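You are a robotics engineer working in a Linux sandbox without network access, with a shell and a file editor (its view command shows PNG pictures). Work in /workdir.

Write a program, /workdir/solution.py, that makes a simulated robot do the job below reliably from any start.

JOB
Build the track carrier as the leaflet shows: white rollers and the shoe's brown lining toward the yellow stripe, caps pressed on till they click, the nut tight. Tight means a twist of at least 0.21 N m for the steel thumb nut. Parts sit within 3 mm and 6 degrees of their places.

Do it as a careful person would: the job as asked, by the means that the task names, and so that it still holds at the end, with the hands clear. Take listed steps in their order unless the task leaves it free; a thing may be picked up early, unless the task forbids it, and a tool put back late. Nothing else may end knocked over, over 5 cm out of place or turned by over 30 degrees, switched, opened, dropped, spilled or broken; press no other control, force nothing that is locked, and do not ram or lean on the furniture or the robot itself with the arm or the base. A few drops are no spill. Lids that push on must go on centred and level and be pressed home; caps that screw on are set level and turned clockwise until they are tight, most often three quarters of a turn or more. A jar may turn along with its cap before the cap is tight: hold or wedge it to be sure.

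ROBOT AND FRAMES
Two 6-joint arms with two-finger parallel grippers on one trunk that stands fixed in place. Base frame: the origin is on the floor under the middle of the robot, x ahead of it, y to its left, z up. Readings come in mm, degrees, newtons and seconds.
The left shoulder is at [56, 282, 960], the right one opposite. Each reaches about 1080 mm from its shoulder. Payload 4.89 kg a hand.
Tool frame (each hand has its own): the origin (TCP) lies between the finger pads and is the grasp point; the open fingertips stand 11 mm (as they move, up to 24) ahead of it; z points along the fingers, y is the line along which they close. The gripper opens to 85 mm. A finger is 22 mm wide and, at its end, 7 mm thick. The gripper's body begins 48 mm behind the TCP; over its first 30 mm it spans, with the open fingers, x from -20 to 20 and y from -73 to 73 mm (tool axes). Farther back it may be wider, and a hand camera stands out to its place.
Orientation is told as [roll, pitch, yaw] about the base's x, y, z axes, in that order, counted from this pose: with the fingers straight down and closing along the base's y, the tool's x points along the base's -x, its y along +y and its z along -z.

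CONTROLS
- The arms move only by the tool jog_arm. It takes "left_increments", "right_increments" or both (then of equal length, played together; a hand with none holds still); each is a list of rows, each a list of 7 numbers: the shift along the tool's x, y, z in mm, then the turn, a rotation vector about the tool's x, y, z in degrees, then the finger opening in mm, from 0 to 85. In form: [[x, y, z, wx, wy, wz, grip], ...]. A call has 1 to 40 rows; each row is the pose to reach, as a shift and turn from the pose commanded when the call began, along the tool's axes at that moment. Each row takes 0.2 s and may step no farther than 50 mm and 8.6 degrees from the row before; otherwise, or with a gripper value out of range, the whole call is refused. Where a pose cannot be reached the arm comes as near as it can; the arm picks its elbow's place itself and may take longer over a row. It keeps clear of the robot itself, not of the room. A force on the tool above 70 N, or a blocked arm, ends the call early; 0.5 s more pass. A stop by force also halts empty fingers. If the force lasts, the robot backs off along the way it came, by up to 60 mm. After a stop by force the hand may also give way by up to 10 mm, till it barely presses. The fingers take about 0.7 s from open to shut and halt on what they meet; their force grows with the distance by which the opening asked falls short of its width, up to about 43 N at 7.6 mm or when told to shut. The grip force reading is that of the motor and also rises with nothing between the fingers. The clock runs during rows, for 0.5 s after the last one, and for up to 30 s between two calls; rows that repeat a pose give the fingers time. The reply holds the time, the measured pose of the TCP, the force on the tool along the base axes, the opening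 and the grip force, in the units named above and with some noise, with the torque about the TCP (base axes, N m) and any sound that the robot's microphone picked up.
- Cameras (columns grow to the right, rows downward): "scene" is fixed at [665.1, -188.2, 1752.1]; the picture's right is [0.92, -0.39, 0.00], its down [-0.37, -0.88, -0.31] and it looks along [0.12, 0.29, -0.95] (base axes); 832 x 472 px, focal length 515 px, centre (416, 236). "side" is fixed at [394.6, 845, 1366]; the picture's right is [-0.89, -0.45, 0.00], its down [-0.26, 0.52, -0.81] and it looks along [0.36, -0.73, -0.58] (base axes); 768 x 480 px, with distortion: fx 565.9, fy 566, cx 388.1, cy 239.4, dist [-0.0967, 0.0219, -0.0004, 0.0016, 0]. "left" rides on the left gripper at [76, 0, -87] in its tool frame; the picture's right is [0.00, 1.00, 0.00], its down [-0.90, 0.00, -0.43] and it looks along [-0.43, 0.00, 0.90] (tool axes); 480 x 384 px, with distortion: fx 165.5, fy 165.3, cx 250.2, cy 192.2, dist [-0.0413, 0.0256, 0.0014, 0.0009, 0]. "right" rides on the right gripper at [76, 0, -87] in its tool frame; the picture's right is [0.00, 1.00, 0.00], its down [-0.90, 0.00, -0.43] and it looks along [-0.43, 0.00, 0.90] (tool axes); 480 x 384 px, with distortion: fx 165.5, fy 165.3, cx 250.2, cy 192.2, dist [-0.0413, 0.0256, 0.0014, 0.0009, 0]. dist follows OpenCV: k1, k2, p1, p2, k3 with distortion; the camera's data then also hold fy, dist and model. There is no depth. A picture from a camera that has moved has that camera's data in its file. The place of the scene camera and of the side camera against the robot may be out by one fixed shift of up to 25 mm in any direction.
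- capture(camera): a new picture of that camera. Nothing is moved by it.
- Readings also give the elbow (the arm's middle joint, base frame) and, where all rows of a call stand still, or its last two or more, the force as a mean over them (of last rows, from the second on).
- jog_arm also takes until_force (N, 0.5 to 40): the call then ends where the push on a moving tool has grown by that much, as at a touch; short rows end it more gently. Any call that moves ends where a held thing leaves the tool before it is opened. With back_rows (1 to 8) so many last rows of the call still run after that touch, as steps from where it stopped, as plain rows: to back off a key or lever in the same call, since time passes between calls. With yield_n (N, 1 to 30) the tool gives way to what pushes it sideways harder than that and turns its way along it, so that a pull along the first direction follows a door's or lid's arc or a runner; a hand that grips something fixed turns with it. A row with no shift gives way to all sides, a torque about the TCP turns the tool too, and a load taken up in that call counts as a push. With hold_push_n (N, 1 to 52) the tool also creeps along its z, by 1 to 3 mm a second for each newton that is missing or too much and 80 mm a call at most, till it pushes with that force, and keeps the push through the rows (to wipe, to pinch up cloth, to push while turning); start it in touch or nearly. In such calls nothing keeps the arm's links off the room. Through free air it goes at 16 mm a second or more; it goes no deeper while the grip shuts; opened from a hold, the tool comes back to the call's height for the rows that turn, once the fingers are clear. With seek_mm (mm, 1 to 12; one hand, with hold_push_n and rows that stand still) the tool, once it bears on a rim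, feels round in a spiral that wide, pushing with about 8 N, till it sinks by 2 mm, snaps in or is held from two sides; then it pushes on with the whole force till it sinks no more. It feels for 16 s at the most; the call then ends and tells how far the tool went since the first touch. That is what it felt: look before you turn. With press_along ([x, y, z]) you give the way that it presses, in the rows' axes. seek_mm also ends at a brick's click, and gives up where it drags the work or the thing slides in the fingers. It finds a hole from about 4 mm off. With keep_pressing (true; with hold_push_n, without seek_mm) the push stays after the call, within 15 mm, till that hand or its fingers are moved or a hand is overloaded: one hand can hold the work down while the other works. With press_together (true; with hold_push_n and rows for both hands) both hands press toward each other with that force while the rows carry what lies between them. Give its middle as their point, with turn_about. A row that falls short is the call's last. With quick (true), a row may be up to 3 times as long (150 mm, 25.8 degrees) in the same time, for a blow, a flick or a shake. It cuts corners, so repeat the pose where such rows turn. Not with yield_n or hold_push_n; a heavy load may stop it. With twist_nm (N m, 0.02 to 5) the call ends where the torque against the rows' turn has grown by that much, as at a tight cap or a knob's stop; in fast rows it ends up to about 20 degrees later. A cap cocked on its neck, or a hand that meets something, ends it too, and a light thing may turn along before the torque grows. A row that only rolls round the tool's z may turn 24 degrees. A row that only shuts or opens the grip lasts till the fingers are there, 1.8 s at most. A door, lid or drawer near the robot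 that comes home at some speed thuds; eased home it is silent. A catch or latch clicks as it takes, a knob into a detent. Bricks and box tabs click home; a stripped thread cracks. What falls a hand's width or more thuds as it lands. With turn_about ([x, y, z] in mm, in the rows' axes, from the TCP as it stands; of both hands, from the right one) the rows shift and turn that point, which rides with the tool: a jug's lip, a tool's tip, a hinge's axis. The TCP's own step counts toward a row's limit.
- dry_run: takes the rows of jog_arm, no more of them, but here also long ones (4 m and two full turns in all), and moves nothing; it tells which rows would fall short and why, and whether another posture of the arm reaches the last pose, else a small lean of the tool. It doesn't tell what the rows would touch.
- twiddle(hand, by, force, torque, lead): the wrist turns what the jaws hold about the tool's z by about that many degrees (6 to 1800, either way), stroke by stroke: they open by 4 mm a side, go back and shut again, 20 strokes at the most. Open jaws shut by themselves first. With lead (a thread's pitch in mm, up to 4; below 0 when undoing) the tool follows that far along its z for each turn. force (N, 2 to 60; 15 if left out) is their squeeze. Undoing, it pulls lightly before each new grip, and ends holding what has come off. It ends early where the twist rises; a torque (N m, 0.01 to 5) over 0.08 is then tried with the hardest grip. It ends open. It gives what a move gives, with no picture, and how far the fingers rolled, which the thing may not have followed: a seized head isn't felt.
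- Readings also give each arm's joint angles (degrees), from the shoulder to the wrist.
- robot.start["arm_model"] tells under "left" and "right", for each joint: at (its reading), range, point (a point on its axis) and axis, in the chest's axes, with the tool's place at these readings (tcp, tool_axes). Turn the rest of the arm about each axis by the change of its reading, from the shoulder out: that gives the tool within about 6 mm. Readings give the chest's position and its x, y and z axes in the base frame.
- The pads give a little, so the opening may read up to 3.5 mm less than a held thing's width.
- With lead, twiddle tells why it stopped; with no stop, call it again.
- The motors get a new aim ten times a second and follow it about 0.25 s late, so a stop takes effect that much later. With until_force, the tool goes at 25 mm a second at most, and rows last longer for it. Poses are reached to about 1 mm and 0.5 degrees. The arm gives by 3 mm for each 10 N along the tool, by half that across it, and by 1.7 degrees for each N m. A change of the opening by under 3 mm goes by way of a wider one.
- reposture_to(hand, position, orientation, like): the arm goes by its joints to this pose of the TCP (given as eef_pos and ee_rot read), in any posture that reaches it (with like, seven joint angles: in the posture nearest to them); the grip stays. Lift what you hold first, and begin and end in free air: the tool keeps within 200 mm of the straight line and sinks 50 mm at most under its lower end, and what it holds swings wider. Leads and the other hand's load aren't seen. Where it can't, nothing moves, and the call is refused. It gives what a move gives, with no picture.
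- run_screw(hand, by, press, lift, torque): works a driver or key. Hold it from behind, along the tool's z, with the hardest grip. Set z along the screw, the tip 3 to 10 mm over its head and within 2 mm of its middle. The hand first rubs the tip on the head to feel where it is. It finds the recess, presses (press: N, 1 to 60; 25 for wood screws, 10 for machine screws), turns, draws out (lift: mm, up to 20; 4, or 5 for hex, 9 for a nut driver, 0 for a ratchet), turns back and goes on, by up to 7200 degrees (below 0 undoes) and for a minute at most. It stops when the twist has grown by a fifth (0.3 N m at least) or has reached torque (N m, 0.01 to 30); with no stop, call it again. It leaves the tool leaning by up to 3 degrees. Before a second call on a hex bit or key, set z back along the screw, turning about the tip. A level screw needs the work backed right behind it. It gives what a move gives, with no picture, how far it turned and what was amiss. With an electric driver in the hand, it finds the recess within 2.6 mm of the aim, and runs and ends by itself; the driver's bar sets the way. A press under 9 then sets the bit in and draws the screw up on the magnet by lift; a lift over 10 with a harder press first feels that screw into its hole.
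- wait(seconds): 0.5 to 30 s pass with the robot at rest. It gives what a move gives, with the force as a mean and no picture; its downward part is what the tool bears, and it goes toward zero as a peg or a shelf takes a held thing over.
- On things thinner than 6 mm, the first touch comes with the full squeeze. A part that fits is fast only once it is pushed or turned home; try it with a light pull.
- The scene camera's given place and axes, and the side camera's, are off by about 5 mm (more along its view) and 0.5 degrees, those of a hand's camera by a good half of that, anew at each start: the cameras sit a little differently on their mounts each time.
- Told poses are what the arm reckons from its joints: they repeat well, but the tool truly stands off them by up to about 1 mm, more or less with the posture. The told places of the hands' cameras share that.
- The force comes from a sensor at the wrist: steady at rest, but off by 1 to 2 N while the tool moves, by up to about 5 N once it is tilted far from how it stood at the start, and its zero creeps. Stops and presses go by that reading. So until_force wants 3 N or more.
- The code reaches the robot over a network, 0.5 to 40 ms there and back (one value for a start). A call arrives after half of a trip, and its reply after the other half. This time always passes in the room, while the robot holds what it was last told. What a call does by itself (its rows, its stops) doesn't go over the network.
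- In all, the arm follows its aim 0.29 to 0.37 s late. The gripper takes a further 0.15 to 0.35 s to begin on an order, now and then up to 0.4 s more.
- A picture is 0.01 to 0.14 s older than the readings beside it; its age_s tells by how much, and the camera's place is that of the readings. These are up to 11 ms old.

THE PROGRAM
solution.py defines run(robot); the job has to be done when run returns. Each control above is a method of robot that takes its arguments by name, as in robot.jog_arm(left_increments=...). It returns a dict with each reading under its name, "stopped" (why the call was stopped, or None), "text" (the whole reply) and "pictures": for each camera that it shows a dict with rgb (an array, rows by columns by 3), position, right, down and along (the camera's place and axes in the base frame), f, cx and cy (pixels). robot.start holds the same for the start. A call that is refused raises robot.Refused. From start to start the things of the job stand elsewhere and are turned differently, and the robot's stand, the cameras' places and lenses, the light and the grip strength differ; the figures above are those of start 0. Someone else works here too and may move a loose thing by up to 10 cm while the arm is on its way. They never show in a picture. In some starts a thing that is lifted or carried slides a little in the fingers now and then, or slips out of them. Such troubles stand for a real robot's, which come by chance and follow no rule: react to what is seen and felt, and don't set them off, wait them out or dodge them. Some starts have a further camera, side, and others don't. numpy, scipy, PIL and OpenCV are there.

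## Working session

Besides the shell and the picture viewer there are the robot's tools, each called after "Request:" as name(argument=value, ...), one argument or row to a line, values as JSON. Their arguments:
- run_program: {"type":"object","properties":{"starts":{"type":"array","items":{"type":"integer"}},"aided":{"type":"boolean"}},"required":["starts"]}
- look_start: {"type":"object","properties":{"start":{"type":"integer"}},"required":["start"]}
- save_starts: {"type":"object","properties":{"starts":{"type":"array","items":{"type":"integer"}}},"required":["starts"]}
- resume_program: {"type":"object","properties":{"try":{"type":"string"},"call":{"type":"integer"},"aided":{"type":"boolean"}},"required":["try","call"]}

Start 0 reads:
clock: 0.0
left_eef_pos: [543.0, 271.1, 1058.5]
left_ee_rot: [0.0, -0.1, 0.1]
left_ft_force: [0.0, 0.0, 0.0]
left_wrist_torque: [0.0, 0.0, 0.0]
left_opening: 85.2
left_gripper_force: 0.1
left_joint angles: [1.8, 0.6, 0.0, 101.9, 102.6, 90.0, 1.8]
left_elbow: [64.0, 413.0, 1385.2]
right_eef_pos: [516.7, -217.0, 1087.8]
right_ee_rot: [0.0, 0.0, 0.0]
right_ft_force: [0.0, 0.0, 0.0]
right_wrist_torque: [0.0, 0.0, 0.0]
right_opening: 85.2
right_gripper_force: 0.1
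right_joint angles: [8.4, -0.9, 0.0, 99.0, 98.1, 90.0, 8.4]
right_elbow: [52.0, -414.2, 1384.9]
chest position: [-0.1, 0.2, 959.9]
chest axes: [[1.0, 0.0, 0.0], [0.0, 1.0, 0.0], [0.0, 0.0, 1.0]]
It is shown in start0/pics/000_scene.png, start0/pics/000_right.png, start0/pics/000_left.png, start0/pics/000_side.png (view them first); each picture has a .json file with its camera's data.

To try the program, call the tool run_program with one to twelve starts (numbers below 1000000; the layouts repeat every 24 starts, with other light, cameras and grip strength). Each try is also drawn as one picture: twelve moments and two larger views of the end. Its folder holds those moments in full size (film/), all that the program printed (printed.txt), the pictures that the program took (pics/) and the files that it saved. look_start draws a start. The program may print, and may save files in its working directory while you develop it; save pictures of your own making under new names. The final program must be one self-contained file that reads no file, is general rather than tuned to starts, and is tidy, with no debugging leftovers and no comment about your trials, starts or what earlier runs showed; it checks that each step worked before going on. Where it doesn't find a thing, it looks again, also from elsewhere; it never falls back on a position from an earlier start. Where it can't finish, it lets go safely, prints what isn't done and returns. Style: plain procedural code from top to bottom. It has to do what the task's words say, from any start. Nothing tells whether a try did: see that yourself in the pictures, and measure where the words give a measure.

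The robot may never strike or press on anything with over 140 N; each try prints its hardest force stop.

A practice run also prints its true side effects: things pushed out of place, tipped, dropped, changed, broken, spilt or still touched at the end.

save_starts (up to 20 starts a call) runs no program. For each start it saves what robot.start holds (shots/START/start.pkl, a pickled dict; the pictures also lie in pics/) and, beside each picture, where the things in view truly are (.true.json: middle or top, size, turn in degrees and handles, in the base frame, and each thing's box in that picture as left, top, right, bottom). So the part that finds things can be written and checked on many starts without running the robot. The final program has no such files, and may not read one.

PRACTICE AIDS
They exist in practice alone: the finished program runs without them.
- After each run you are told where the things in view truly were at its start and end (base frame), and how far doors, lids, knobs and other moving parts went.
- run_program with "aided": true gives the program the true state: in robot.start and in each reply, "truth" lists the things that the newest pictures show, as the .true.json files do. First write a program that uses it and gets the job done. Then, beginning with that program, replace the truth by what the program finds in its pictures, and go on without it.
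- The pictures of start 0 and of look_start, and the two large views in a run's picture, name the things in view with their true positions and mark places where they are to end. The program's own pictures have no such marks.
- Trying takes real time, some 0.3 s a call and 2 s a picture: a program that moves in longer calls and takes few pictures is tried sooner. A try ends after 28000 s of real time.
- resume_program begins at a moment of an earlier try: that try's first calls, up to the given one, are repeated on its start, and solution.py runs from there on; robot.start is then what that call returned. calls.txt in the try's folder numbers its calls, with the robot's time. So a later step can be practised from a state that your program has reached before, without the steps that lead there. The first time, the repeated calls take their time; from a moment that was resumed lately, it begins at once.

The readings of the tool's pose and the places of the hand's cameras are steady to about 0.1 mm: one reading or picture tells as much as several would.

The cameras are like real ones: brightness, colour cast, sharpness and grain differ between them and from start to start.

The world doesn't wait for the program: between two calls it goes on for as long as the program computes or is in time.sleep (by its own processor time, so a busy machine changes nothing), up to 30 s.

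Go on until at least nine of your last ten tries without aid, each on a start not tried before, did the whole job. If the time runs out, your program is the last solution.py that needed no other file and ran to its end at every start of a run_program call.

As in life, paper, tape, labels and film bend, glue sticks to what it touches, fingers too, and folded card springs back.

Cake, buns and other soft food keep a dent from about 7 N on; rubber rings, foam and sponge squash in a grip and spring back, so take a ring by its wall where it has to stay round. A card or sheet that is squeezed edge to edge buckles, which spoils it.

```bash
cd /workdir; ls -laR . | head -50; cat start0/pics/*.json; nproc; free -g; python3 --version
```

```text
.:
total 16
drwxr-xr-x  4 agent agent 4096 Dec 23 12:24 .
drwxr-xr-x 22 root  root  4096 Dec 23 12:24 ..
drwxr-xr-x  2 agent agent 4096 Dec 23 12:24 pics
drwxr-xr-x  3 agent agent 4096 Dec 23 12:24 start0

./pics:
total 8
drwxr-xr-x 2 agent agent 4096 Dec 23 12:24 .
drwxr-xr-x 4 agent agent 4096 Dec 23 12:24 ..

./start0:
total 12
drwxr-xr-x 3 agent agent 4096 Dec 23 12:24 .
drwxr-xr-x 4 agent agent 4096 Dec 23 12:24 ..
drwxr-xr-x 2 agent agent 4096 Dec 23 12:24 pics

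./start0/pics:
total 1540
drwxr-xr-x 2 agent agent   4096 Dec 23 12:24 .
drwxr-xr-x 3 agent agent   4096 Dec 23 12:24 ..
-rw-r--r-- 1 agent agent    271 Jan  1  1970 000_left.json
-rw-r--r-- 1 agent agent 299614 Jan  1  1970 000_left.png
-rw-r--r-- 1 agent agent    267 Jan  1  1970 000_right.json
-rw-r--r-- 1 agent agent 251570 Jan  1  1970 000_right.png
-rw-r--r-- 1 agent agent    196 Jan  1  1970 000_scene.json
-rw-r--r-- 1 agent agent 529602 Jan  1  1970 000_scene.png
-rw-r--r-- 1 agent agent    276 Jan  1  1970 000_side.json
-rw-r--r-- 1 agent agent 462254 Jan  1  1970 000_side.png
{"position": [467.0, 270.3, 1144.6], "right": [-0.0014, 1.0, 0.0009], "down": [0.9015, 0.0009, 0.4328], "along": [0.4328, 0.0014, -0.9015], "f": 165.5, "cx": 250.2, "cy": 192.2, "fy": 165.3, "dist": [-0.0413, 0.0256, 0.0014, 0.0009, 0], "model": "radial", "age_s": 0.034}{"position": [441.4, -217.6, 1174.6], "right": [-0.0004, 1.0, 0.0008], "down": [0.902, -0.0, 0.4318], "along": [0.4318, 0.001, -0.902], "f": 165.5, "cx": 250.2, "cy": 192.2, "fy": 165.3, "dist": [-0.0413, 0.0256, 0.0014, 0.0009, 0], "model": "radial", "age_s": 0.041}{"position": [665.1, -188.2, 1752.1], "right": [0.9228, -0.3853, 0.0], "down": [-0.3663, -0.8775, -0.3096], "along": [0.1193, 0.2857, -0.9509], "f": 514.7, "cx": 416.0, "cy": 236.0, "age_s": 0.02}{"position": [394.6, 845.0, 1366.0], "right": [-0.8948, -0.4465, 0.0], "down": [-0.2609, 0.5228, -0.8116], "along": [0.3624, -0.7262, -0.5843], "f": 565.9, "cx": 388.1, "cy": 239.4, "fy": 566.0, "dist": [-0.0967, 0.0219, -0.0004, 0.0016, 0], "model": "radial", "age_s": 0.049}2
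               total        used        free      shared  buff/cache   available
Mem:               3           0           3           0           0           3
Swap:              0           0           0
Python 3.13.15
```

View /workdir/start0/pics/000_scene.png

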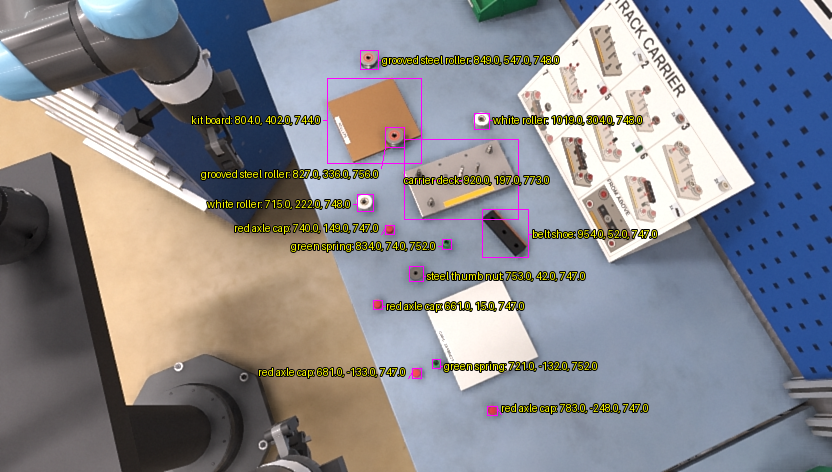

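View /workdir/start0/pics/000_side.png

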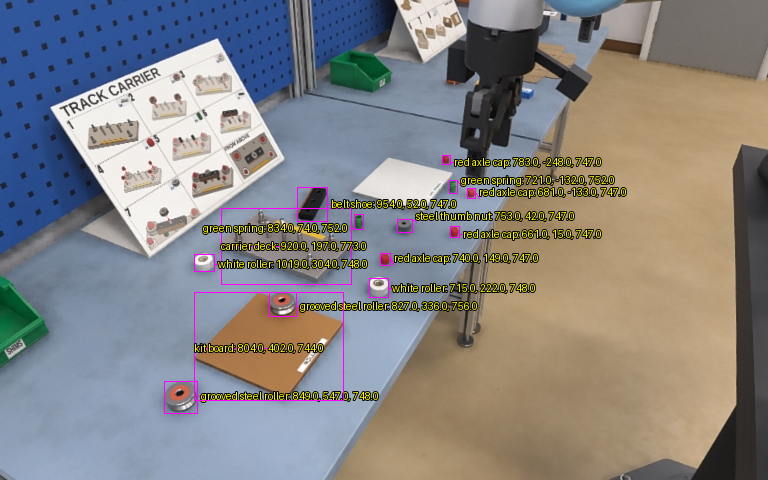

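View /workdir/start0/pics/000_left.png

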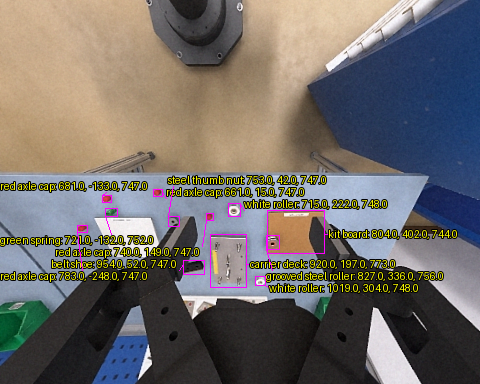

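View /workdir/start0/pics/000_right.png

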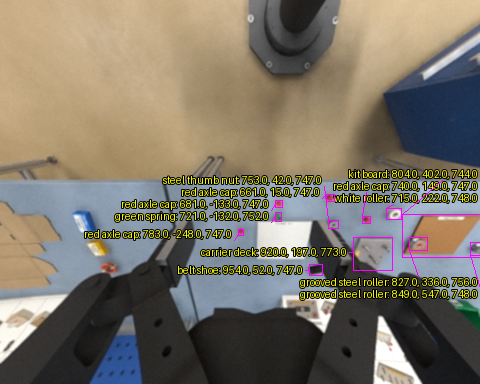

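Request:
save_starts(
  starts=[0,1,2,3,4,5,6,7,8,9,10,11],
)

```text
shots/0: start.pkl, pics/000_scene.true.json, pics/000_right.true.json, pics/000_left.true.json, pics/000_side.true.json
shots/1: start.pkl, pics/000_scene.true.json, pics/000_right.true.json, pics/000_left.true.json, pics/000_side.true.json
shots/2: start.pkl, pics/000_scene.true.json, pics/000_right.true.json, pics/000_left.true.json, pics/000_side.true.json
shots/3: start.pkl, pics/000_scene.true.json, pics/000_right.true.json, pics/000_left.true.json, pics/000_side.true.json
shots/4: start.pkl, pics/000_scene.true.json, pics/000_right.true.json, pics/000_left.true.json, pics/000_side.true.json
shots/5: start.pkl, pics/000_scene.true.json, pics/000_right.true.json, pics/000_left.true.json, pics/000_side.true.json
shots/6: start.pkl, pics/000_scene.true.json, pics/000_right.true.json, pics/000_left.true.json, pics/000_side.true.json
shots/7: start.pkl, pics/000_scene.true.json, pics/000_right.true.json, pics/000_left.true.json, pics/000_side.true.json
shots/8: start.pkl, pics/000_scene.true.json, pics/000_right.true.json, pics/000_left.true.json, pics/000_side.true.json
shots/9: start.pkl, pics/000_scene.true.json, pics/000_right.true.json, pics/000_left.true.json, pics/000_side.true.json
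shots/10: start.pkl, pics/000_scene.true.json, pics/000_right.true.json, pics/000_left.true.json, pics/000_side.true.json
shots/11: start.pkl, pics/000_scene.true.json, pics/000_right.true.json, pics/000_left.true.json, pics/000_side.true.json
```

Request:
save_starts(
  starts=[12,13,14,15,16,17,18,19,20,21,22,23],
)

```text
shots/12: start.pkl, pics/000_scene.true.json, pics/000_right.true.json, pics/000_left.true.json, pics/000_side.true.json
shots/13: start.pkl, pics/000_scene.true.json, pics/000_right.true.json, pics/000_left.true.json, pics/000_side.true.json
shots/14: start.pkl, pics/000_scene.true.json, pics/000_right.true.json, pics/000_left.true.json, pics/000_side.true.json
shots/15: start.pkl, pics/000_scene.true.json, pics/000_right.true.json, pics/000_left.true.json, pics/000_side.true.json
shots/16: start.pkl, pics/000_scene.true.json, pics/000_right.true.json, pics/000_left.true.json, pics/000_side.true.json
shots/17: start.pkl, pics/000_scene.true.json, pics/000_right.true.json, pics/000_left.true.json, pics/000_side.true.json
shots/18: start.pkl, pics/000_scene.true.json, pics/000_right.true.json, pics/000_left.true.json, pics/000_side.true.json
shots/19: start.pkl, pics/000_scene.true.json, pics/000_right.true.json, pics/000_left.true.json, pics/000_side.true.json
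shots/20: start.pkl, pics/000_scene.true.json, pics/000_right.true.json, pics/000_left.true.json, pics/000_side.true.json
shots/21: start.pkl, pics/000_scene.true.json, pics/000_right.true.json, pics/000_left.true.json, pics/000_side.true.json
shots/22: start.pkl, pics/000_scene.true.json, pics/000_right.true.json, pics/000_left.true.json, pics/000_side.true.json
shots/23: start.pkl, pics/000_scene.true.json, pics/000_right.true.json, pics/000_left.true.json, pics/000_side.true.json
```

```bash
cd /workdir; ls -R shots/0 shots/1; cat shots/0/pics/000_scene.true.json; python3 -c "
import pickle
d=pickle.load(open('shots/0/start.pkl','rb'))
for k,v in d.items():
    if k=='pictures':
        for c,p in v.items(): print(c,{a:(b if a!='rgb' else b.shape) for a,b in p.items()})
    else: print(k,repr(v))
"; pip list 2>/dev/null
```

```text
shots/0:
pics
start.pkl

shots/0/pics:
000_left.json
000_left.png
000_left.true.json
000_right.json
000_right.png
000_right.true.json
000_scene.json
000_scene.png
000_scene.true.json
000_side.json
000_side.png
000_side.true.json

shots/1:
pics
start.pkl

shots/1/pics:
000_left.json
000_left.png
000_left.true.json
000_right.json
000_right.png
000_right.true.json
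000_scene.json
000_scene.png
000_scene.true.json
000_side.json
000_side.png
000_side.true.json
{"time_s": 0.0, "things": [{"name": "carrier deck", "centre": [920.0, 197.0, 773.0], "size": [215.0, 110.0, 65.0], "yaw": -2.0, "tilt": 0, "foot_top_z": [740.0, 805.0], "box": [404, 139, 518, 219]}, {"name": "grooved steel roller", "centre": [827.0, 336.0, 756.0], "size": [40.0, 40.0, 16.0], "yaw": 136.0, "tilt": 0, "foot_top_z": [748.0, 764.0], "box": [385, 127, 404, 147]}, {"name": "grooved steel roller", "centre": [849.0, 547.0, 748.0], "size": [40.0, 40.0, 16.0], "yaw": 12.0, "tilt": 0, "foot_top_z": [740.0, 756.0], "box": [360, 50, 378, 69]}, {"name": "white roller", "centre": [715.0, 222.0, 748.0], "size": [32.0, 32.0, 16.0], "yaw": -30.0, "tilt": 0, "foot_top_z": [740.0, 756.0], "box": [357, 194, 373, 211]}, {"name": "white roller", "centre": [1019.0, 304.0, 748.0], "size": [32.0, 32.0, 16.0], "yaw": 96.0, "tilt": 0, "foot_top_z": [740.0, 756.0], "box": [474, 113, 489, 129]}, {"name": "green spring", "centre": [834.0, 74.0, 752.0], "size": [16.0, 16.0, 24.0], "yaw": 25.0, "tilt": 0, "foot_top_z": [740.0, 764.0], "box": [442, 239, 451, 249]}, {"name": "green spring", "centre": [721.0, -132.0, 752.0], "size": [16.0, 16.0, 24.0], "yaw": 70.0, "tilt": 0, "foot_top_z": [740.0, 764.0], "box": [432, 359, 440, 368]}, {"name": "belt shoe", "centre": [954.0, 52.0, 747.0], "size": [104.0, 32.0, 14.0], "yaw": 106.0, "tilt": 0, "foot_top_z": [740.0, 754.0], "box": [482, 209, 528, 257]}, {"name": "red axle cap", "centre": [661.0, 15.0, 747.0], "size": [17.0, 17.0, 14.0], "yaw": -152.0, "tilt": 0, "foot_top_z": [740.0, 754.0], "box": [373, 300, 382, 309]}, {"name": "red axle cap", "centre": [681.0, -133.0, 747.0], "size": [17.0, 17.0, 14.0], "yaw": 89.0, "tilt": 0, "foot_top_z": [740.0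, 754.0], "box": [412, 368, 421, 378]}, {"name": "red axle cap", "centre": [740.0, 149.0, 747.0], "size": [17.0, 17.0, 14.0], "yaw": 9.0, "tilt": 0, "foot_top_z": [740.0, 754.0], "box": [385, 225, 394, 234]}, {"name": "red axle cap", "centre": [783.0, -248.0, 747.0], "size": [17.0, 17.0, 14.0], "yaw": 142.0, "tilt": 0, "foot_top_z": [740.0, 754.0], "box": [487, 406, 497, 415]}, {"name": "steel thumb nut", "centre": [753.0, 42.0, 747.0], "size": [28.0, 28.0, 14.0], "yaw": -35.0, "tilt": 0, "foot_top_z": [740.0, 754.0], "box": [409, 266, 423, 281]}, {"name": "kit board", "centre": [804.0, 402.0, 744.0], "size": [160.0, 160.0, 8.0], "yaw": -89.0, "tilt": 0, "foot_top_z": [740.0, 748.0], "box": [327, 78, 421, 163]}]}stopped None
text 'clock: 0.0\nleft_eef_pos: [543.0, 271.1, 1058.5]\nleft_ee_rot: [0.0, -0.1, 0.1]\nleft_ft_force: [0.0, 0.0, 0.0]\nleft_wrist_torque: [0.0, 0.0, 0.0]\nleft_opening: 85.2\nleft_gripper_force: 0.1\nleft_joint angles: [1.8, 0.6, 0.0, 101.9, 102.6, 90.0, 1.8]\nleft_elbow: [64.0, 413.0, 1385.2]\nright_eef_pos: [516.7, -217.0, 1087.8]\nright_ee_rot: [0.0, 0.0, 0.0]\nright_ft_force: [0.0, 0.0, 0.0]\nright_wrist_torque: [0.0, 0.0, 0.0]\nright_opening: 85.2\nright_gripper_force: 0.1\nright_joint angles: [8.4, -0.9, 0.0, 99.0, 98.1, 90.0, 8.4]\nright_elbow: [52.0, -414.2, 1384.9]\nchest position: [-0.1, 0.2, 959.9]\nchest axes: [[1.0, 0.0, 0.0], [0.0, 1.0, 0.0], [0.0, 0.0, 1.0]]'
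clock 0.0
left_eef_pos [543.0, 271.1, 1058.5]
left_ee_rot [0.0, -0.1, 0.1]
left_ft_force [0.0, 0.0, 0.0]
left_wrist_torque [0.0, 0.0, 0.0]
left_opening 85.2
left_gripper_force 0.1
left_joint angles [1.8, 0.6, 0.0, 101.9, 102.6, 90.0, 1.8]
left_elbow [64.0, 413.0, 1385.2]
right_eef_pos [516.7, -217.0, 1087.8]
right_ee_rot [0.0, 0.0, 0.0]
right_ft_force [0.0, 0.0, 0.0]
right_wrist_torque [0.0, 0.0, 0.0]
right_opening 85.2
right_gripper_force 0.1
right_joint angles [8.4, -0.9, 0.0, 99.0, 98.1, 90.0, 8.4]
right_elbow [52.0, -414.2, 1384.9]
chest position [-0.1, 0.2, 959.9]
chest axes [[1.0, 0.0, 0.0], [0.0, 1.0, 0.0], [0.0, 0.0, 1.0]]
scene {'position': array([ 665.1, -188.2, 1752.1]), 'right': array([ 0.9228, -0.3853,  0.    ]), 'down': array([-0.3663, -0.8775, -0.3096]), 'along': array([ 0.1193,  0.2857, -0.9509]), 'f': 514.7, 'cx': 416.0, 'cy': 236.0, 'age_s': 0.02, 'rgb': (472, 832, 3)}
right {'position': array([ 441.4, -217.6, 1174.6]), 'right': array([-4.e-04,  1.e+00,  8.e-04]), 'down': array([ 0.902 , -0.    ,  0.4318]), 'along': array([ 0.4318,  0.001 , -0.902 ]), 'f': 165.5, 'cx': 250.2, 'cy': 192.2, 'fy': 165.3, 'dist': array([-0.0413,  0.0256,  0.0014,  0.0009,  0.    ]), 'model': 'radial', 'age_s': 0.041, 'rgb': (384, 480, 3)}
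left {'position': array([ 467. ,  270.3, 1144.6]), 'right': array([-1.4e-03,  1.0e+00,  9.0e-04]), 'down': array([9.015e-01, 9.000e-04, 4.328e-01]), 'along': array([ 0.4328,  0.0014, -0.9015]), 'f': 165.5, 'cx': 250.2, 'cy': 192.2, 'fy': 165.3, 'dist': array([-0.0413,  0.0256,  0.0014,  0.0009,  0.    ]), 'model': 'radial', 'age_s': 0.034, 'rgb': (384, 480, 3)}
side {'position': array([ 394.6,  845. , 1366. ]), 'right': array([-0.8948, -0.4465,  0.    ]), 'down': array([-0.2609,  0.5228, -0.8116]), 'along': array([ 0.3624, -0.7262, -0.5843]), 'f': 565.9, 'cx': 388.1, 'cy': 239.4, 'fy': 566.0, 'dist': array([-0.0967,  0.0219, -0.0004,  0.0016,  0.    ]), 'model': 'radial', 'age_s': 0.049, 'rgb': (480, 768, 3)}
arm_model {'left': {'at': [1.76, 0.59, 0.0, 101.88, 102.55, 90.02, 1.82], 'range': [[-170.0, 170.0], [-95.0, 112.0], [0.0, 0.0], [2.0, 164.0], [-66.0, 273.0], [-170.0, 170.0], [-175.0, 175.0]], 'point': [[60.0, 420.0, 0.0], [55.8, 282.1, 0.0], [55.8, 282.1, 0.0], [64.1, 412.9, 425.0], [446.7, 401.1, 340.4], [442.8, 274.2, 340.4], [542.9, 271.1, 240.5]], 'axis': [[0.0, 0.0, -1.0], [0.0308, 0.9995, 0.0], [0.0, 0.0, 0.0], [0.0308, 0.9995, 0.0], [-0.0308, -0.9995, 0.0], [0.9995, -0.0308, 0.0015], [-0.0015, -0.0002, 1.0]], 'slides': [False, False, False, False, False, False, False], 'tcp': [543.1, 271.1, 98.5], 'tool_axes': [[-1.0, -0.001, -0.0015], [-0.001, 1.0, 0.0002], [0.0015, 0.0002, -1.0]]}, 'right': {'at': [8.41, -0.9, 0.0, 98.98, 98.11, 89.98, 8.41], 'range': [[-170.0, 170.0], [-95.0, 112.0], [0.0, 0.0], [2.0, 164.0], [-66.0, 273.0], [-170.0, 170.0], [-175.0, 175.0]], 'point': [[60.0, -420.0, 0.0], [39.8, -283.5, 0.0], [39.8, -283.5, 0.0], [52.4, -414.1, 424.9], [436.3, -357.3, 369.8], [417.7, -231.7, 369.8], [516.7, -217.0, 269.9]], 'axis': [[0.0, 0.0, 1.0], [-0.1462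, 0.9893, 0.0], [0.0, 0.0, 0.0], [-0.1462, 0.9893, 0.0], [0.1462, -0.9893, 0.0], [-0.9893, -0.1462, -0.0005], [0.0004, 0.0004, -1.0]], 'slides': [False, False, False, False, False, False, False], 'tcp': [516.8, -216.9, 127.8], 'tool_axes': [[-1.0, 0.0001, -0.0004], [0.0001, 1.0, 0.0004], [0.0004, 0.0004, -1.0]]}}
```

```bash
cd /workdir; mkdir -p v; python3 -c "
import cv2,numpy as np
print(cv2.__version__)
import scipy; print(scipy.__version__, np.__version__)
ims=[cv2.imread(f'shots/{i}/pics/000_scene.png') for i in range(24)]
print([i.shape for i in ims])
for k in range(4):
    a=ims[k*6:k*6+6]
    a=[cv2.resize(x,(832,472)) for x in a]
    cv2.imwrite(f'v/sc{k}.png',np.vstack([np.hstack(a[0:2]),np.hstack(a[2:4]),np.hstack(a[4:6])]))
a=cv2.imread('shots/0/pics/000_side.png')
cv2.imwrite('v/a.png',cv2.resize(a[30:270,40:300],None,fx=5,fy=5,interpolation=cv2.INTER_CUBIC))
"
python3 - <<'E'
import json,pickle
for i in range(24):
    t=json.load(open(f'/workdir/shots/{i}/pics/000_scene.true.json'))['things']
    d=pickle.load(open(f'/workdir/shots/{i}/start.pkl','rb'))
    print(i,d['pictures']['scene']['position'],d['left_eef_pos'],d['right_eef_pos'],d['chest position'],list(d['pictures']), d['pictures']['left']['f'], d['pictures']['scene']['f'])
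    print('    ','; '.join(f"{x['name']} {[int(v) for v in x['centre']]} {x['yaw']:.0f} {x['tilt']}" for x in t))
E
```

```text
4.12.0
1.16.1 2.3.5
[(472, 832, 3), (472, 832, 3), (472, 832, 3), (472, 832, 3), (472, 832, 3), (472, 832, 3), (472, 832, 3), (472, 832, 3), (472, 832, 3), (472, 832, 3), (472, 832, 3), (472, 832, 3), (472, 832, 3), (472, 832, 3), (472, 832, 3), (472, 832, 3), (472, 832, 3), (472, 832, 3), (472, 832, 3), (472, 832, 3), (472, 832, 3), (472, 832, 3), (472, 832, 3), (472, 832, 3)]
0 [ 665.1 -188.2 1752.1] [543.0, 271.1, 1058.5] [516.7, -217.0, 1087.8] [-0.1, 0.2, 959.9] ['scene', 'right', 'left', 'side'] 165.5 514.7
     carrier deck [920, 197, 773] -2 0; grooved steel roller [827, 336, 756] 136 0; grooved steel roller [849, 547, 748] 12 0; white roller [715, 222, 748] -30 0; white roller [1019, 304, 748] 96 0; green spring [834, 74, 752] 25 0; green spring [721, -132, 752] 70 0; belt shoe [954, 52, 747] 106 0; red axle cap [661, 15, 747] -152 0; red axle cap [681, -133, 747] 89 0; red axle cap [740, 149, 747] 9 0; red axle cap [783, -248, 747] 142 0; steel thumb nut [753, 42, 747] -35 0; kit board [804, 402, 744] -89 0
1 [ 553.4  840.5 1473.5] [507.5, 328.9, 987.2] [673.2, -152.2, 997.1] [-0.0, -0.1, 960.1] ['scene', 'right', 'left', 'side'] 165.5 648.4
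     carrier deck [885, 194, 773] -162 0; grooved steel roller [671, 245, 748] 53 0; grooved steel roller [896, 325, 748] 12 0; white roller [933, 524, 748] -32 0; white roller [616, 387, 748] -164 0; green spring [850, -58, 760] -49 0; green spring [739, 218, 752] -5 0; belt shoe [652, 65, 747] -41 0; red axle cap [852, -215, 747] -118 0; red axle cap [679, -28, 747] 108 0; red axle cap [907, -155, 747] 83 0; red axle cap [745, -195, 747] -160 0; steel thumb nut [945, 50, 752] -99 45; kit board [859, 3, 744] -89 0; kit board [775, 390, 744] -90 0
2 [ 509.1   44.  1719.5] [569.3, 264.8, 1058.3] [645.9, -191.0, 1060.6] [0.1, -0.1, 960.1] ['scene', 'right', 'left', 'side'] 165.5 615.8
     carrier deck [860, 18, 773] 5 0; grooved steel roller [948, 188, 748] 101 0; grooved steel roller [941, 363, 748] 134 0; white roller [878, 501, 748] -50 0; white roller [886, 158, 748] -105 0; green spring [772, -157, 752] -29 0; green spring [823, -98, 752] 110 0; belt shoe [704, 94, 747] 96 0; red axle cap [798, 166, 747] 115 0; red axle cap [907, -123, 755] 10 0; red axle cap [839, 159, 747] 167 0; red axle cap [937, -217, 755] 170 0; steel thumb nut [656, 4, 747] -68 0; kit board [825, 340, 744] -90 0; kit board [957, -188, 744] -101 0
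3 [ 755.3 -580.3 1386. ] [519.2, 295.4, 1079.1] [641.2, -148.0, 1038.5] [0.1, 0.0, 960.2] ['scene', 'right', 'left', 'side'] 165.5 494.9
     carrier deck [902, 162, 773] -118 0; grooved steel roller [965, 346, 753] 154 17; grooved steel roller [694, 195, 748] 91 0; white roller [831, 504, 753] 155 19; white roller [735, 514, 748] 53 0; green spring [685, 80, 752] 63 0; green spring [759, 172, 752] 128 0; belt shoe [686, 354, 747] -136 0; red axle cap [772, -161, 755] -14 0; red axle cap [674, -13, 747] -179 0; red axle cap [932, -218, 747] 160 0; red axle cap [965, -30, 747] 173 0; steel thumb nut [652, -170, 747] 116 0; kit board [825, -110, 744] -90 0
4 [ 395.5  136.2 1753.8] [581.3, 238.8, 1004.6] [536.2, -164.7, 1073.2] [-0.0, 0.1, 959.9] ['scene', 'right', 'left', 'side'] 165.5 602.7
     carrier deck [767, 99, 773] -83 0; grooved steel roller [652, 185, 748] -118 0; grooved steel roller [912, 191, 748] -29 0; white roller [732, 408, 756] -47 0; white roller [912, 463, 748] 23 0; green spring [665, -312, 752] 51 0; green spring [891, -37, 752] 89 0; belt shoe [625, 7, 747] 153 0; red axle cap [865, -131, 748] 90 90; red axle cap [666, -67, 747] 180 0; red axle cap [850, -77, 755] 51 0; red axle cap [907, -118, 747] 66 0; steel thumb nut [920, -207, 747] -67 0; kit board [748, 336, 744] -71 0; kit board [772, -154, 744] -89 0
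5 [ 484.3  756.9 1489.7] [610.1, 153.3, 1084.7] [712.5, -312.5, 993.2] [0.2, 0.1, 959.9] ['scene', 'right', 'left', 'side'] 165.5 551.9
     carrier deck [846, 109, 773] -94 0; grooved steel roller [739, 174, 748] -102 0; grooved steel roller [758, 276, 756] -41 0; white roller [718, 54, 748] 32 0; white roller [921, 468, 748] -44 0; green spring [801, -80, 760] -58 0; green spring [659, -143, 752] 103 0; belt shoe [663, -37, 747] -100 0; red axle cap [685, 134, 747] 15 0; red axle cap [1001, -225, 747] -79 0; red axle cap [954, -33, 747] -20 0; red axle cap [951, 166, 747] -16 0; steel thumb nut [874, -173, 755] -86 0; kit board [809, -111, 744] -92 0; kit board [816, 342, 744] -95 0
6 [ 736.7  222.4 1851.3] [600.4, 389.6, 1032.2] [555.0, -77.5, 1050.5] [-0.2, 0.0, 959.8] ['scene', 'right', 'left', 'side'] 165.5 611.2
     carrier deck [794, 109, 773] -90 0; grooved steel roller [662, 323, 748] -109 0; grooved steel roller [757, 257, 748] 110 0; white roller [816, 546, 748] 151 0; white roller [627, 212, 748] 34 0; green spring [661, -138, 752] 124 0; green spring [815, 267, 752] 100 0; belt shoe [898, 247, 747] -101 0; red axle cap [648, 142, 747] -129 0; red axle cap [911, 30, 747] 141 0; red axle cap [851, -239, 747] -117 180; red axle cap [801, -276, 747] 159 0; steel thumb nut [700, -259, 747] -175 0; kit board [775, 390, 744] -90 0; kit board [801, -131, 744] -87 0
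7 [ 584.7 -134.8 1774.3] [645.9, 414.0, 1059.4] [646.5, -195.5, 1062.8] [-0.1, 0.2, 960.2] ['scene', 'right', 'left', 'side'] 165.5 581.6
     carrier deck [900, 162, 773] 60 0; grooved steel roller [619, 367, 748] -150 0; grooved steel roller [962, 476, 748] -159 0; white roller [614, 465, 748] -168 0; white roller [801, 455, 756] 109 0; green spring [708, -155, 760] 54 0; green spring [698, 26, 752] -36 0; belt shoe [662, 238, 747] -78 0; red axle cap [627, -42, 747] -76 0; red axle cap [742, 81, 747] 13 0; red axle cap [703, 123, 747] -21 0; red axle cap [752, 183, 747] 66 0; steel thumb nut [970, -105, 747] -18 0; kit board [775, 390, 744] -90 0; kit board [763, -92, 744] -74 0
8 [ 521.4  140.4 1795.2] [560.7, 320.6, 1000.0] [646.0, -213.2, 1011.1] [0.1, -0.0, 960.1] ['scene', 'right', 'left', 'side'] 165.5 575.5
     carrier deck [914, 165, 773] 18 0; grooved steel roller [821, 443, 756] 51 0; grooved steel roller [729, 204, 748] 132 0; white roller [698, 334, 748] 125 0; white roller [708, 474, 748] 167 0; green spring [960, 17, 752] 21 0; green spring [686, -58, 752] 62 0; belt shoe [725, 111, 747] -163 0; red axle cap [776, -171, 747] 79 0; red axle cap [731, 265, 747] 110 0; red axle cap [903, -19, 755] 45 0; red axle cap [669, -148, 747] 114 0; steel thumb nut [858, -216, 747] 49 0; kit board [830, -43, 744] -90 0; kit board [846, 418, 744] -105 0
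9 [ 514.5   54.4 1788.4] [612.0, 251.8, 1081.2] [643.7, -244.7, 1073.7] [0.1, -0.0, 960.1] ['scene', 'right', 'left', 'side'] 165.5 632.1
     carrier deck [839, 112, 773] 99 0; grooved steel roller [707, 139, 748] -110 0; grooved steel roller [789, 323, 756] 90 0; white roller [902, 355, 748] 18 0; white roller [652, 209, 748] -164 0; green spring [921, -69, 752] -21 0; green spring [619, -242, 752] -6 0; belt shoe [646, -33, 747] -113 0; red axle cap [914, -28, 747] -12 0; red axle cap [698, -162, 755] -147 0; red axle cap [717, 7, 747] -77 0; red axle cap [689, 50, 747] 31 0; steel thumb nut [644, -291, 747] 81 0; kit board [775, -160, 744] -90 0; kit board [739, 341, 744] -102 0
10 [ 492.7   73.7 1797.8] [550.1, 263.8, 1070.4] [531.7, -314.9, 1021.0] [0.1, 0.1, 960.1] ['scene', 'right', 'left', 'side'] 165.5 648.4
     carrier deck [780, 133, 773] -90 0; grooved steel roller [771, 403, 756] -176 0; grooved steel roller [878, 399, 748] -105 0; white roller [617, 348, 748] 147 0; white roller [820, 486, 748] -160 0; green spring [867, 49, 752] 138 0; green spring [791, -292, 752] -99 0; belt shoe [683, 132, 747] 98 0; red axle cap [663, 22, 747] 57 0; red axle cap [654, -202, 747] -60 0; red axle cap [978, -148, 747] 171 180; red axle cap [745, -132, 747] -83 0; steel thumb nut [838, -284, 747] -46 0; kit board [775, 340, 744] -90 0
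11 [ 551.6  144.2 1818.7] [551.3, 251.6, 992.3] [589.5, -173.2, 1070.3] [0.1, -0.0, 960.2] ['scene', 'right', 'left', 'side'] 165.5 548.6
     carrier deck [772, 126, 773] -97 0; grooved steel roller [900, 177, 748] 15 0; grooved steel roller [619, 410, 748] 165 0; white roller [642, 329, 748] -124 0; white roller [850, 476, 756] -145 0; green spring [641, 23, 752] 177 0; green spring [592, -65, 752] 82 0; belt shoe [636, 210, 747] -153 0; red axle cap [671, 68, 747] -59 0; red axle cap [821, -296, 747] -160 0; red axle cap [606, 64, 747] 125 0; red axle cap [905, 13, 747] 19 0; steel thumb nut [902, -90, 747] -66 0; kit board [775, -110, 744] -90 0; kit board [790, 437, 744] -70 0
12 [  52.1 -572.1 1179.6] [518.2, 215.2, 1075.6] [561.6, -216.4, 1037.1] [-0.0, 0.0, 960.0] ['scene', 'right', 'left', 'side'] 165.5 648.4
     carrier deck [832, 122, 773] 92 0; grooved steel roller [695, 135, 748] 75 0; grooved steel roller [913, 483, 748] -44 0; white roller [598, 129, 748] -17 0; white roller [690, 468, 748] 25 0; green spring [628, 207, 752] -123 0; green spring [816, -266, 760] 46 0; belt shoe [694, 40, 747] 97 0; red axle cap [623, -114, 747] 31 0; red axle cap [821, -45, 747] 176 0; red axle cap [871, -139, 747] -75 0; red axle cap [830, -116, 755] -1 0; steel thumb nut [689, -137, 755] -102 0; kit board [756, -178, 744] -97 0; kit board [775, 340, 744] -90 0
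13 [ 602.9  -22.6 1770.8] [650.5, 239.8, 1004.4] [661.3, -356.3, 1010.0] [-0.1, 0.0, 959.9] ['scene', 'right', 'left', 'side'] 165.5 623.0
     carrier deck [744, 49, 773] 91 0; grooved steel roller [703, 227, 748] -156 0; grooved steel roller [612, 356, 748] 113 0; white roller [910, 168, 748] 113 0; white roller [865, 399, 756] 119 0; green spring [864, 109, 752] -77 0; green spring [851, -150, 760] 40 0; belt shoe [625, 170, 747] -98 0; red axle cap [628, -183, 747] 122 0; red axle cap [900, -214, 747] 108 0; red axle cap [602, -62, 747] 177 0; red axle cap [813, -188, 755] 25 0; steel thumb nut [786, -107, 755] -76 0; kit board [818, 351, 744] -89 0; kit board [775, -160, 744] -90 0
14 [ 602.    98.7 1768.9] [557.7, 347.3, 1041.7] [586.7, -197.8, 1005.3] [-0.0, -0.1, 959.9] ['scene', 'right', 'left', 'side'] 165.5 470.7
     carrier deck [772, 158, 773] -98 0; grooved steel roller [911, 427, 748] 87 0; grooved steel roller [630, 275, 748] -112 0; white roller [912, 331, 748] -134 0; white roller [735, 319, 748] 36 0; green spring [647, -147, 752] 42 0; green spring [660, -30, 752] 130 0; belt shoe [922, 144, 747] 101 0; red axle cap [606, -3, 747] 52 0; red axle cap [650, 155, 747] 134 0; red axle cap [900, 11, 747] -11 0; red axle cap [750, -202, 747] -113 0; steel thumb nut [828, -201, 747] 158 0; kit board [775, -60, 744] -90 0; kit board [775, 440, 744] -90 0
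15 [ 586.    -3.3 1711. ] [555.5, 263.4, 1035.5] [524.5, -198.3, 1054.5] [-0.1, 0.0, 960.0] ['scene', 'right', 'left', 'side'] 165.5 600.1
     carrier deck [793, 134, 773] -90 0; grooved steel roller [704, 313, 754] -118 18; grooved steel roller [892, 173, 748] 170 0; white roller [633, 292, 748] -144 0; white roller [892, 249, 748] 50 0; green spring [684, 235, 752] -14 0; green spring [898, -157, 752] 143 0; belt shoe [689, 80, 747] -90 0; red axle cap [891, 63, 747] 19 0; red axle cap [851, -94, 755] -34 0; red axle cap [694, -253, 747] -175 0; red axle cap [667, -82, 747] -86 180; steel thumb nut [775, -30, 755] 135 0; kit board [786, 361, 744] -82 0; kit board [781, -94, 744] -100 0
16 [ 509.6   71.1 1807.8] [577.7, 172.4, 1071.4] [625.4, -373.1, 1000.1] [0.1, 0.2, 960.1] ['scene', 'right', 'left', 'side'] 165.5 602.4
     carrier deck [847, 73, 773] 115 0; grooved steel roller [676, 182, 748] -94 0; grooved steel roller [659, 262, 748] -164 0; white roller [700, 98, 748] 175 0; white roller [823, 476, 748] -139 0; green spring [985, -144, 752] 26 0; green spring [840, -135, 760] -100 0; belt shoe [645, -26, 747] -175 0; red axle cap [619, 43, 747] 119 0; red axle cap [610, -122, 747] 161 0; red axle cap [940, -182, 747] -126 0; red axle cap [810, -86, 755] 87 0; steel thumb nut [657, -189, 747] -106 0; kit board [775, -160, 744] -90 0; kit board [775, 340, 744] -90 0
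17 [ 566.1  195.4 1746.7] [574.2, 249.9, 1046.6] [671.9, -287.9, 1032.3] [0.1, -0.0, 960.1] ['scene', 'right', 'left', 'side'] 165.5 648.4
     carrier deck [811, 163, 773] 94 0; grooved steel roller [670, 363, 756] 163 0; grooved steel roller [680, 263, 748] 124 0; white roller [878, 431, 748] 153 0; white roller [654, 185, 748] 88 0; green spring [666, -175, 752] 91 0; green spring [758, -184, 752] 32 0; belt shoe [628, 58, 747] -103 0; red axle cap [634, -39, 747] -56 0; red axle cap [744, -78, 755] -176 0; red axle cap [616, -96, 747] 143 0; red axle cap [818, -12, 755] -149 0; steel thumb nut [916, -115, 747] 23 0; kit board [716, 382, 744] -96 0; kit board [775, -60, 744] -90 0
18 [ 172.8 -758.5 1572.9] [595.6, 349.2, 1063.9] [546.0, -128.8, 1051.3] [0.0, 0.1, 960.0] ['scene', 'right', 'left', 'side'] 165.5 648.4
     carrier deck [786, 131, 773] -92 0; grooved steel roller [633, 286, 748] 37 0; grooved steel roller [898, 221, 748] 112 0; white roller [900, 143, 748] -59 0; white roller [642, 419, 748] -90 0; green spring [875, -221, 760] -171 0; green spring [619, -1, 752] -169 0; belt shoe [626, 94, 747] -91 0; red axle cap [677, 96, 747] -84 0; red axle cap [928, 22, 747] -140 0; red axle cap [857, -127, 755] -151 0; red axle cap [771, -296, 747] -87 0; steel thumb nut [667, 194, 747] 68 0; kit board [775, 390, 744] -90 0; kit board [843, -154, 744] -71 0
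19 [ 590.9  236.6 1752.3] [660.7, 242.2, 1040.5] [523.1, -201.1, 1079.6] [-0.0, 0.0, 960.0] ['scene', 'right', 'left', 'side'] 165.5 610.0
     carrier deck [888, 80, 773] 32 0; grooved steel roller [809, 338, 756] 180 0; grooved steel roller [939, 387, 748] -32 0; white roller [875, 433, 748] 173 0; white roller [910, 272, 748] -177 0; green spring [940, -215, 748] -92 90; green spring [887, -206, 760] 89 0; belt shoe [690, 170, 747] 27 0; red axle cap [996, -212, 747] 36 0; red axle cap [642, -88, 747] -1 0; red axle cap [724, -3, 747] -96 0; red axle cap [980, -80, 747] 148 0; steel thumb nut [792, -69, 755] -156 0; kit board [746, 324, 744] -91 0
20 [1006.5 -426.7 1535.1] [574.6, 305.6, 1040.0] [570.6, -162.7, 1070.5] [0.0, 0.1, 959.9] ['scene', 'right', 'left', 'side'] 165.5 533.9
     carrier deck [875, 146, 773] -120 0; grooved steel roller [679, 348, 748] 45 0; grooved steel roller [638, 533, 748] 51 0; white roller [647, 281, 748] 25 0; white roller [855, 449, 756] 149 0; green spring [754, -152, 752] 18 0; green spring [853, -198, 760] 93 0; belt shoe [667, 168, 747] -126 0; red axle cap [576, 12, 747] -79 0; red axle cap [738, -214, 747] -65 0; red axle cap [618, -102, 747] 11 0; red axle cap [734, -22, 747] 85 0; steel thumb nut [646, 57, 747] 79 0; kit board [856, 377, 744] -86 0
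21 [ 381.  -504.2 1366.7] [597.5, 494.8, 1040.8] [557.4, -57.4, 1090.2] [0.0, 0.1, 960.1] ['scene', 'right', 'left', 'side'] 165.5 586.2
     carrier deck [910, 218, 773] -67 0; grooved steel roller [623, 462, 748] 178 0; grooved steel roller [977, 410, 748] 150 0; white roller [737, 274, 748] 179 0; white roller [762, 519, 756] -169 0; green spring [603, -25, 752] 83 0; green spring [774, -183, 752] 72 0; belt shoe [682, 279, 747] -88 0; red axle cap [897, 37, 747] -27 0; red axle cap [599, 318, 747] -74 0; red axle cap [721, 132, 747] 28 0; red axle cap [641, 17, 747] 32 0; steel thumb nut [646, 74, 747] 33 0; kit board [752, 452, 744] -90 0; kit board [775, -60, 744] -90 0
22 [ 541.5  211.  1767.8] [524.8, 303.4, 1089.7] [645.8, -185.9, 1063.5] [-0.0, 0.1, 960.0] ['scene', 'right', 'left', 'side'] 165.5 648.4
     carrier deck [835, 156, 773] 91 0; grooved steel roller [611, 364, 756] 71 0; grooved steel roller [742, 570, 748] -180 0; white roller [873, 531, 748] -80 0; white roller [702, 236, 748] -52 0; green spring [662, -87, 752] 180 0; green spring [929, 43, 752] -143 0; belt shoe [672, 127, 747] -96 0; red axle cap [604, 16, 747] -38 0; red axle cap [838, -133, 755] -9 0; red axle cap [694, -187, 747] 170 0; red axle cap [889, -216, 747] -170 0; steel thumb nut [686, -15, 751] 99 41; kit board [772, -71, 744] -91 0; kit board [688, 426, 744] -97 0
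23 [1132.2 -373.6 1484.1] [653.5, 279.9, 1023.9] [591.1, -292.9, 1021.9] [-0.0, 0.1, 960.0] ['scene', 'right', 'left', 'side'] 165.5 493.8
     carrier deck [834, 49, 773] -29 0; grooved steel roller [747, 292, 756] 153 0; grooved steel roller [854, 227, 756] 42 0; white roller [647, 229, 748] -169 0; white roller [738, 427, 748] -106 0; green spring [601, 169, 752] -122 0; green spring [882, -227, 752] 114 0; belt shoe [666, 32, 747] -73 0; red axle cap [757, -219, 755] -53 0; red axle cap [627, -113, 747] 89 0; red axle cap [1006, -41, 747] -106 0; red axle cap [866, -106, 747] -166 180; steel thumb nut [599, 1, 747] 145 0; kit board [805, 287, 744] -68 0; kit board [759, -154, 744] -91 0
```

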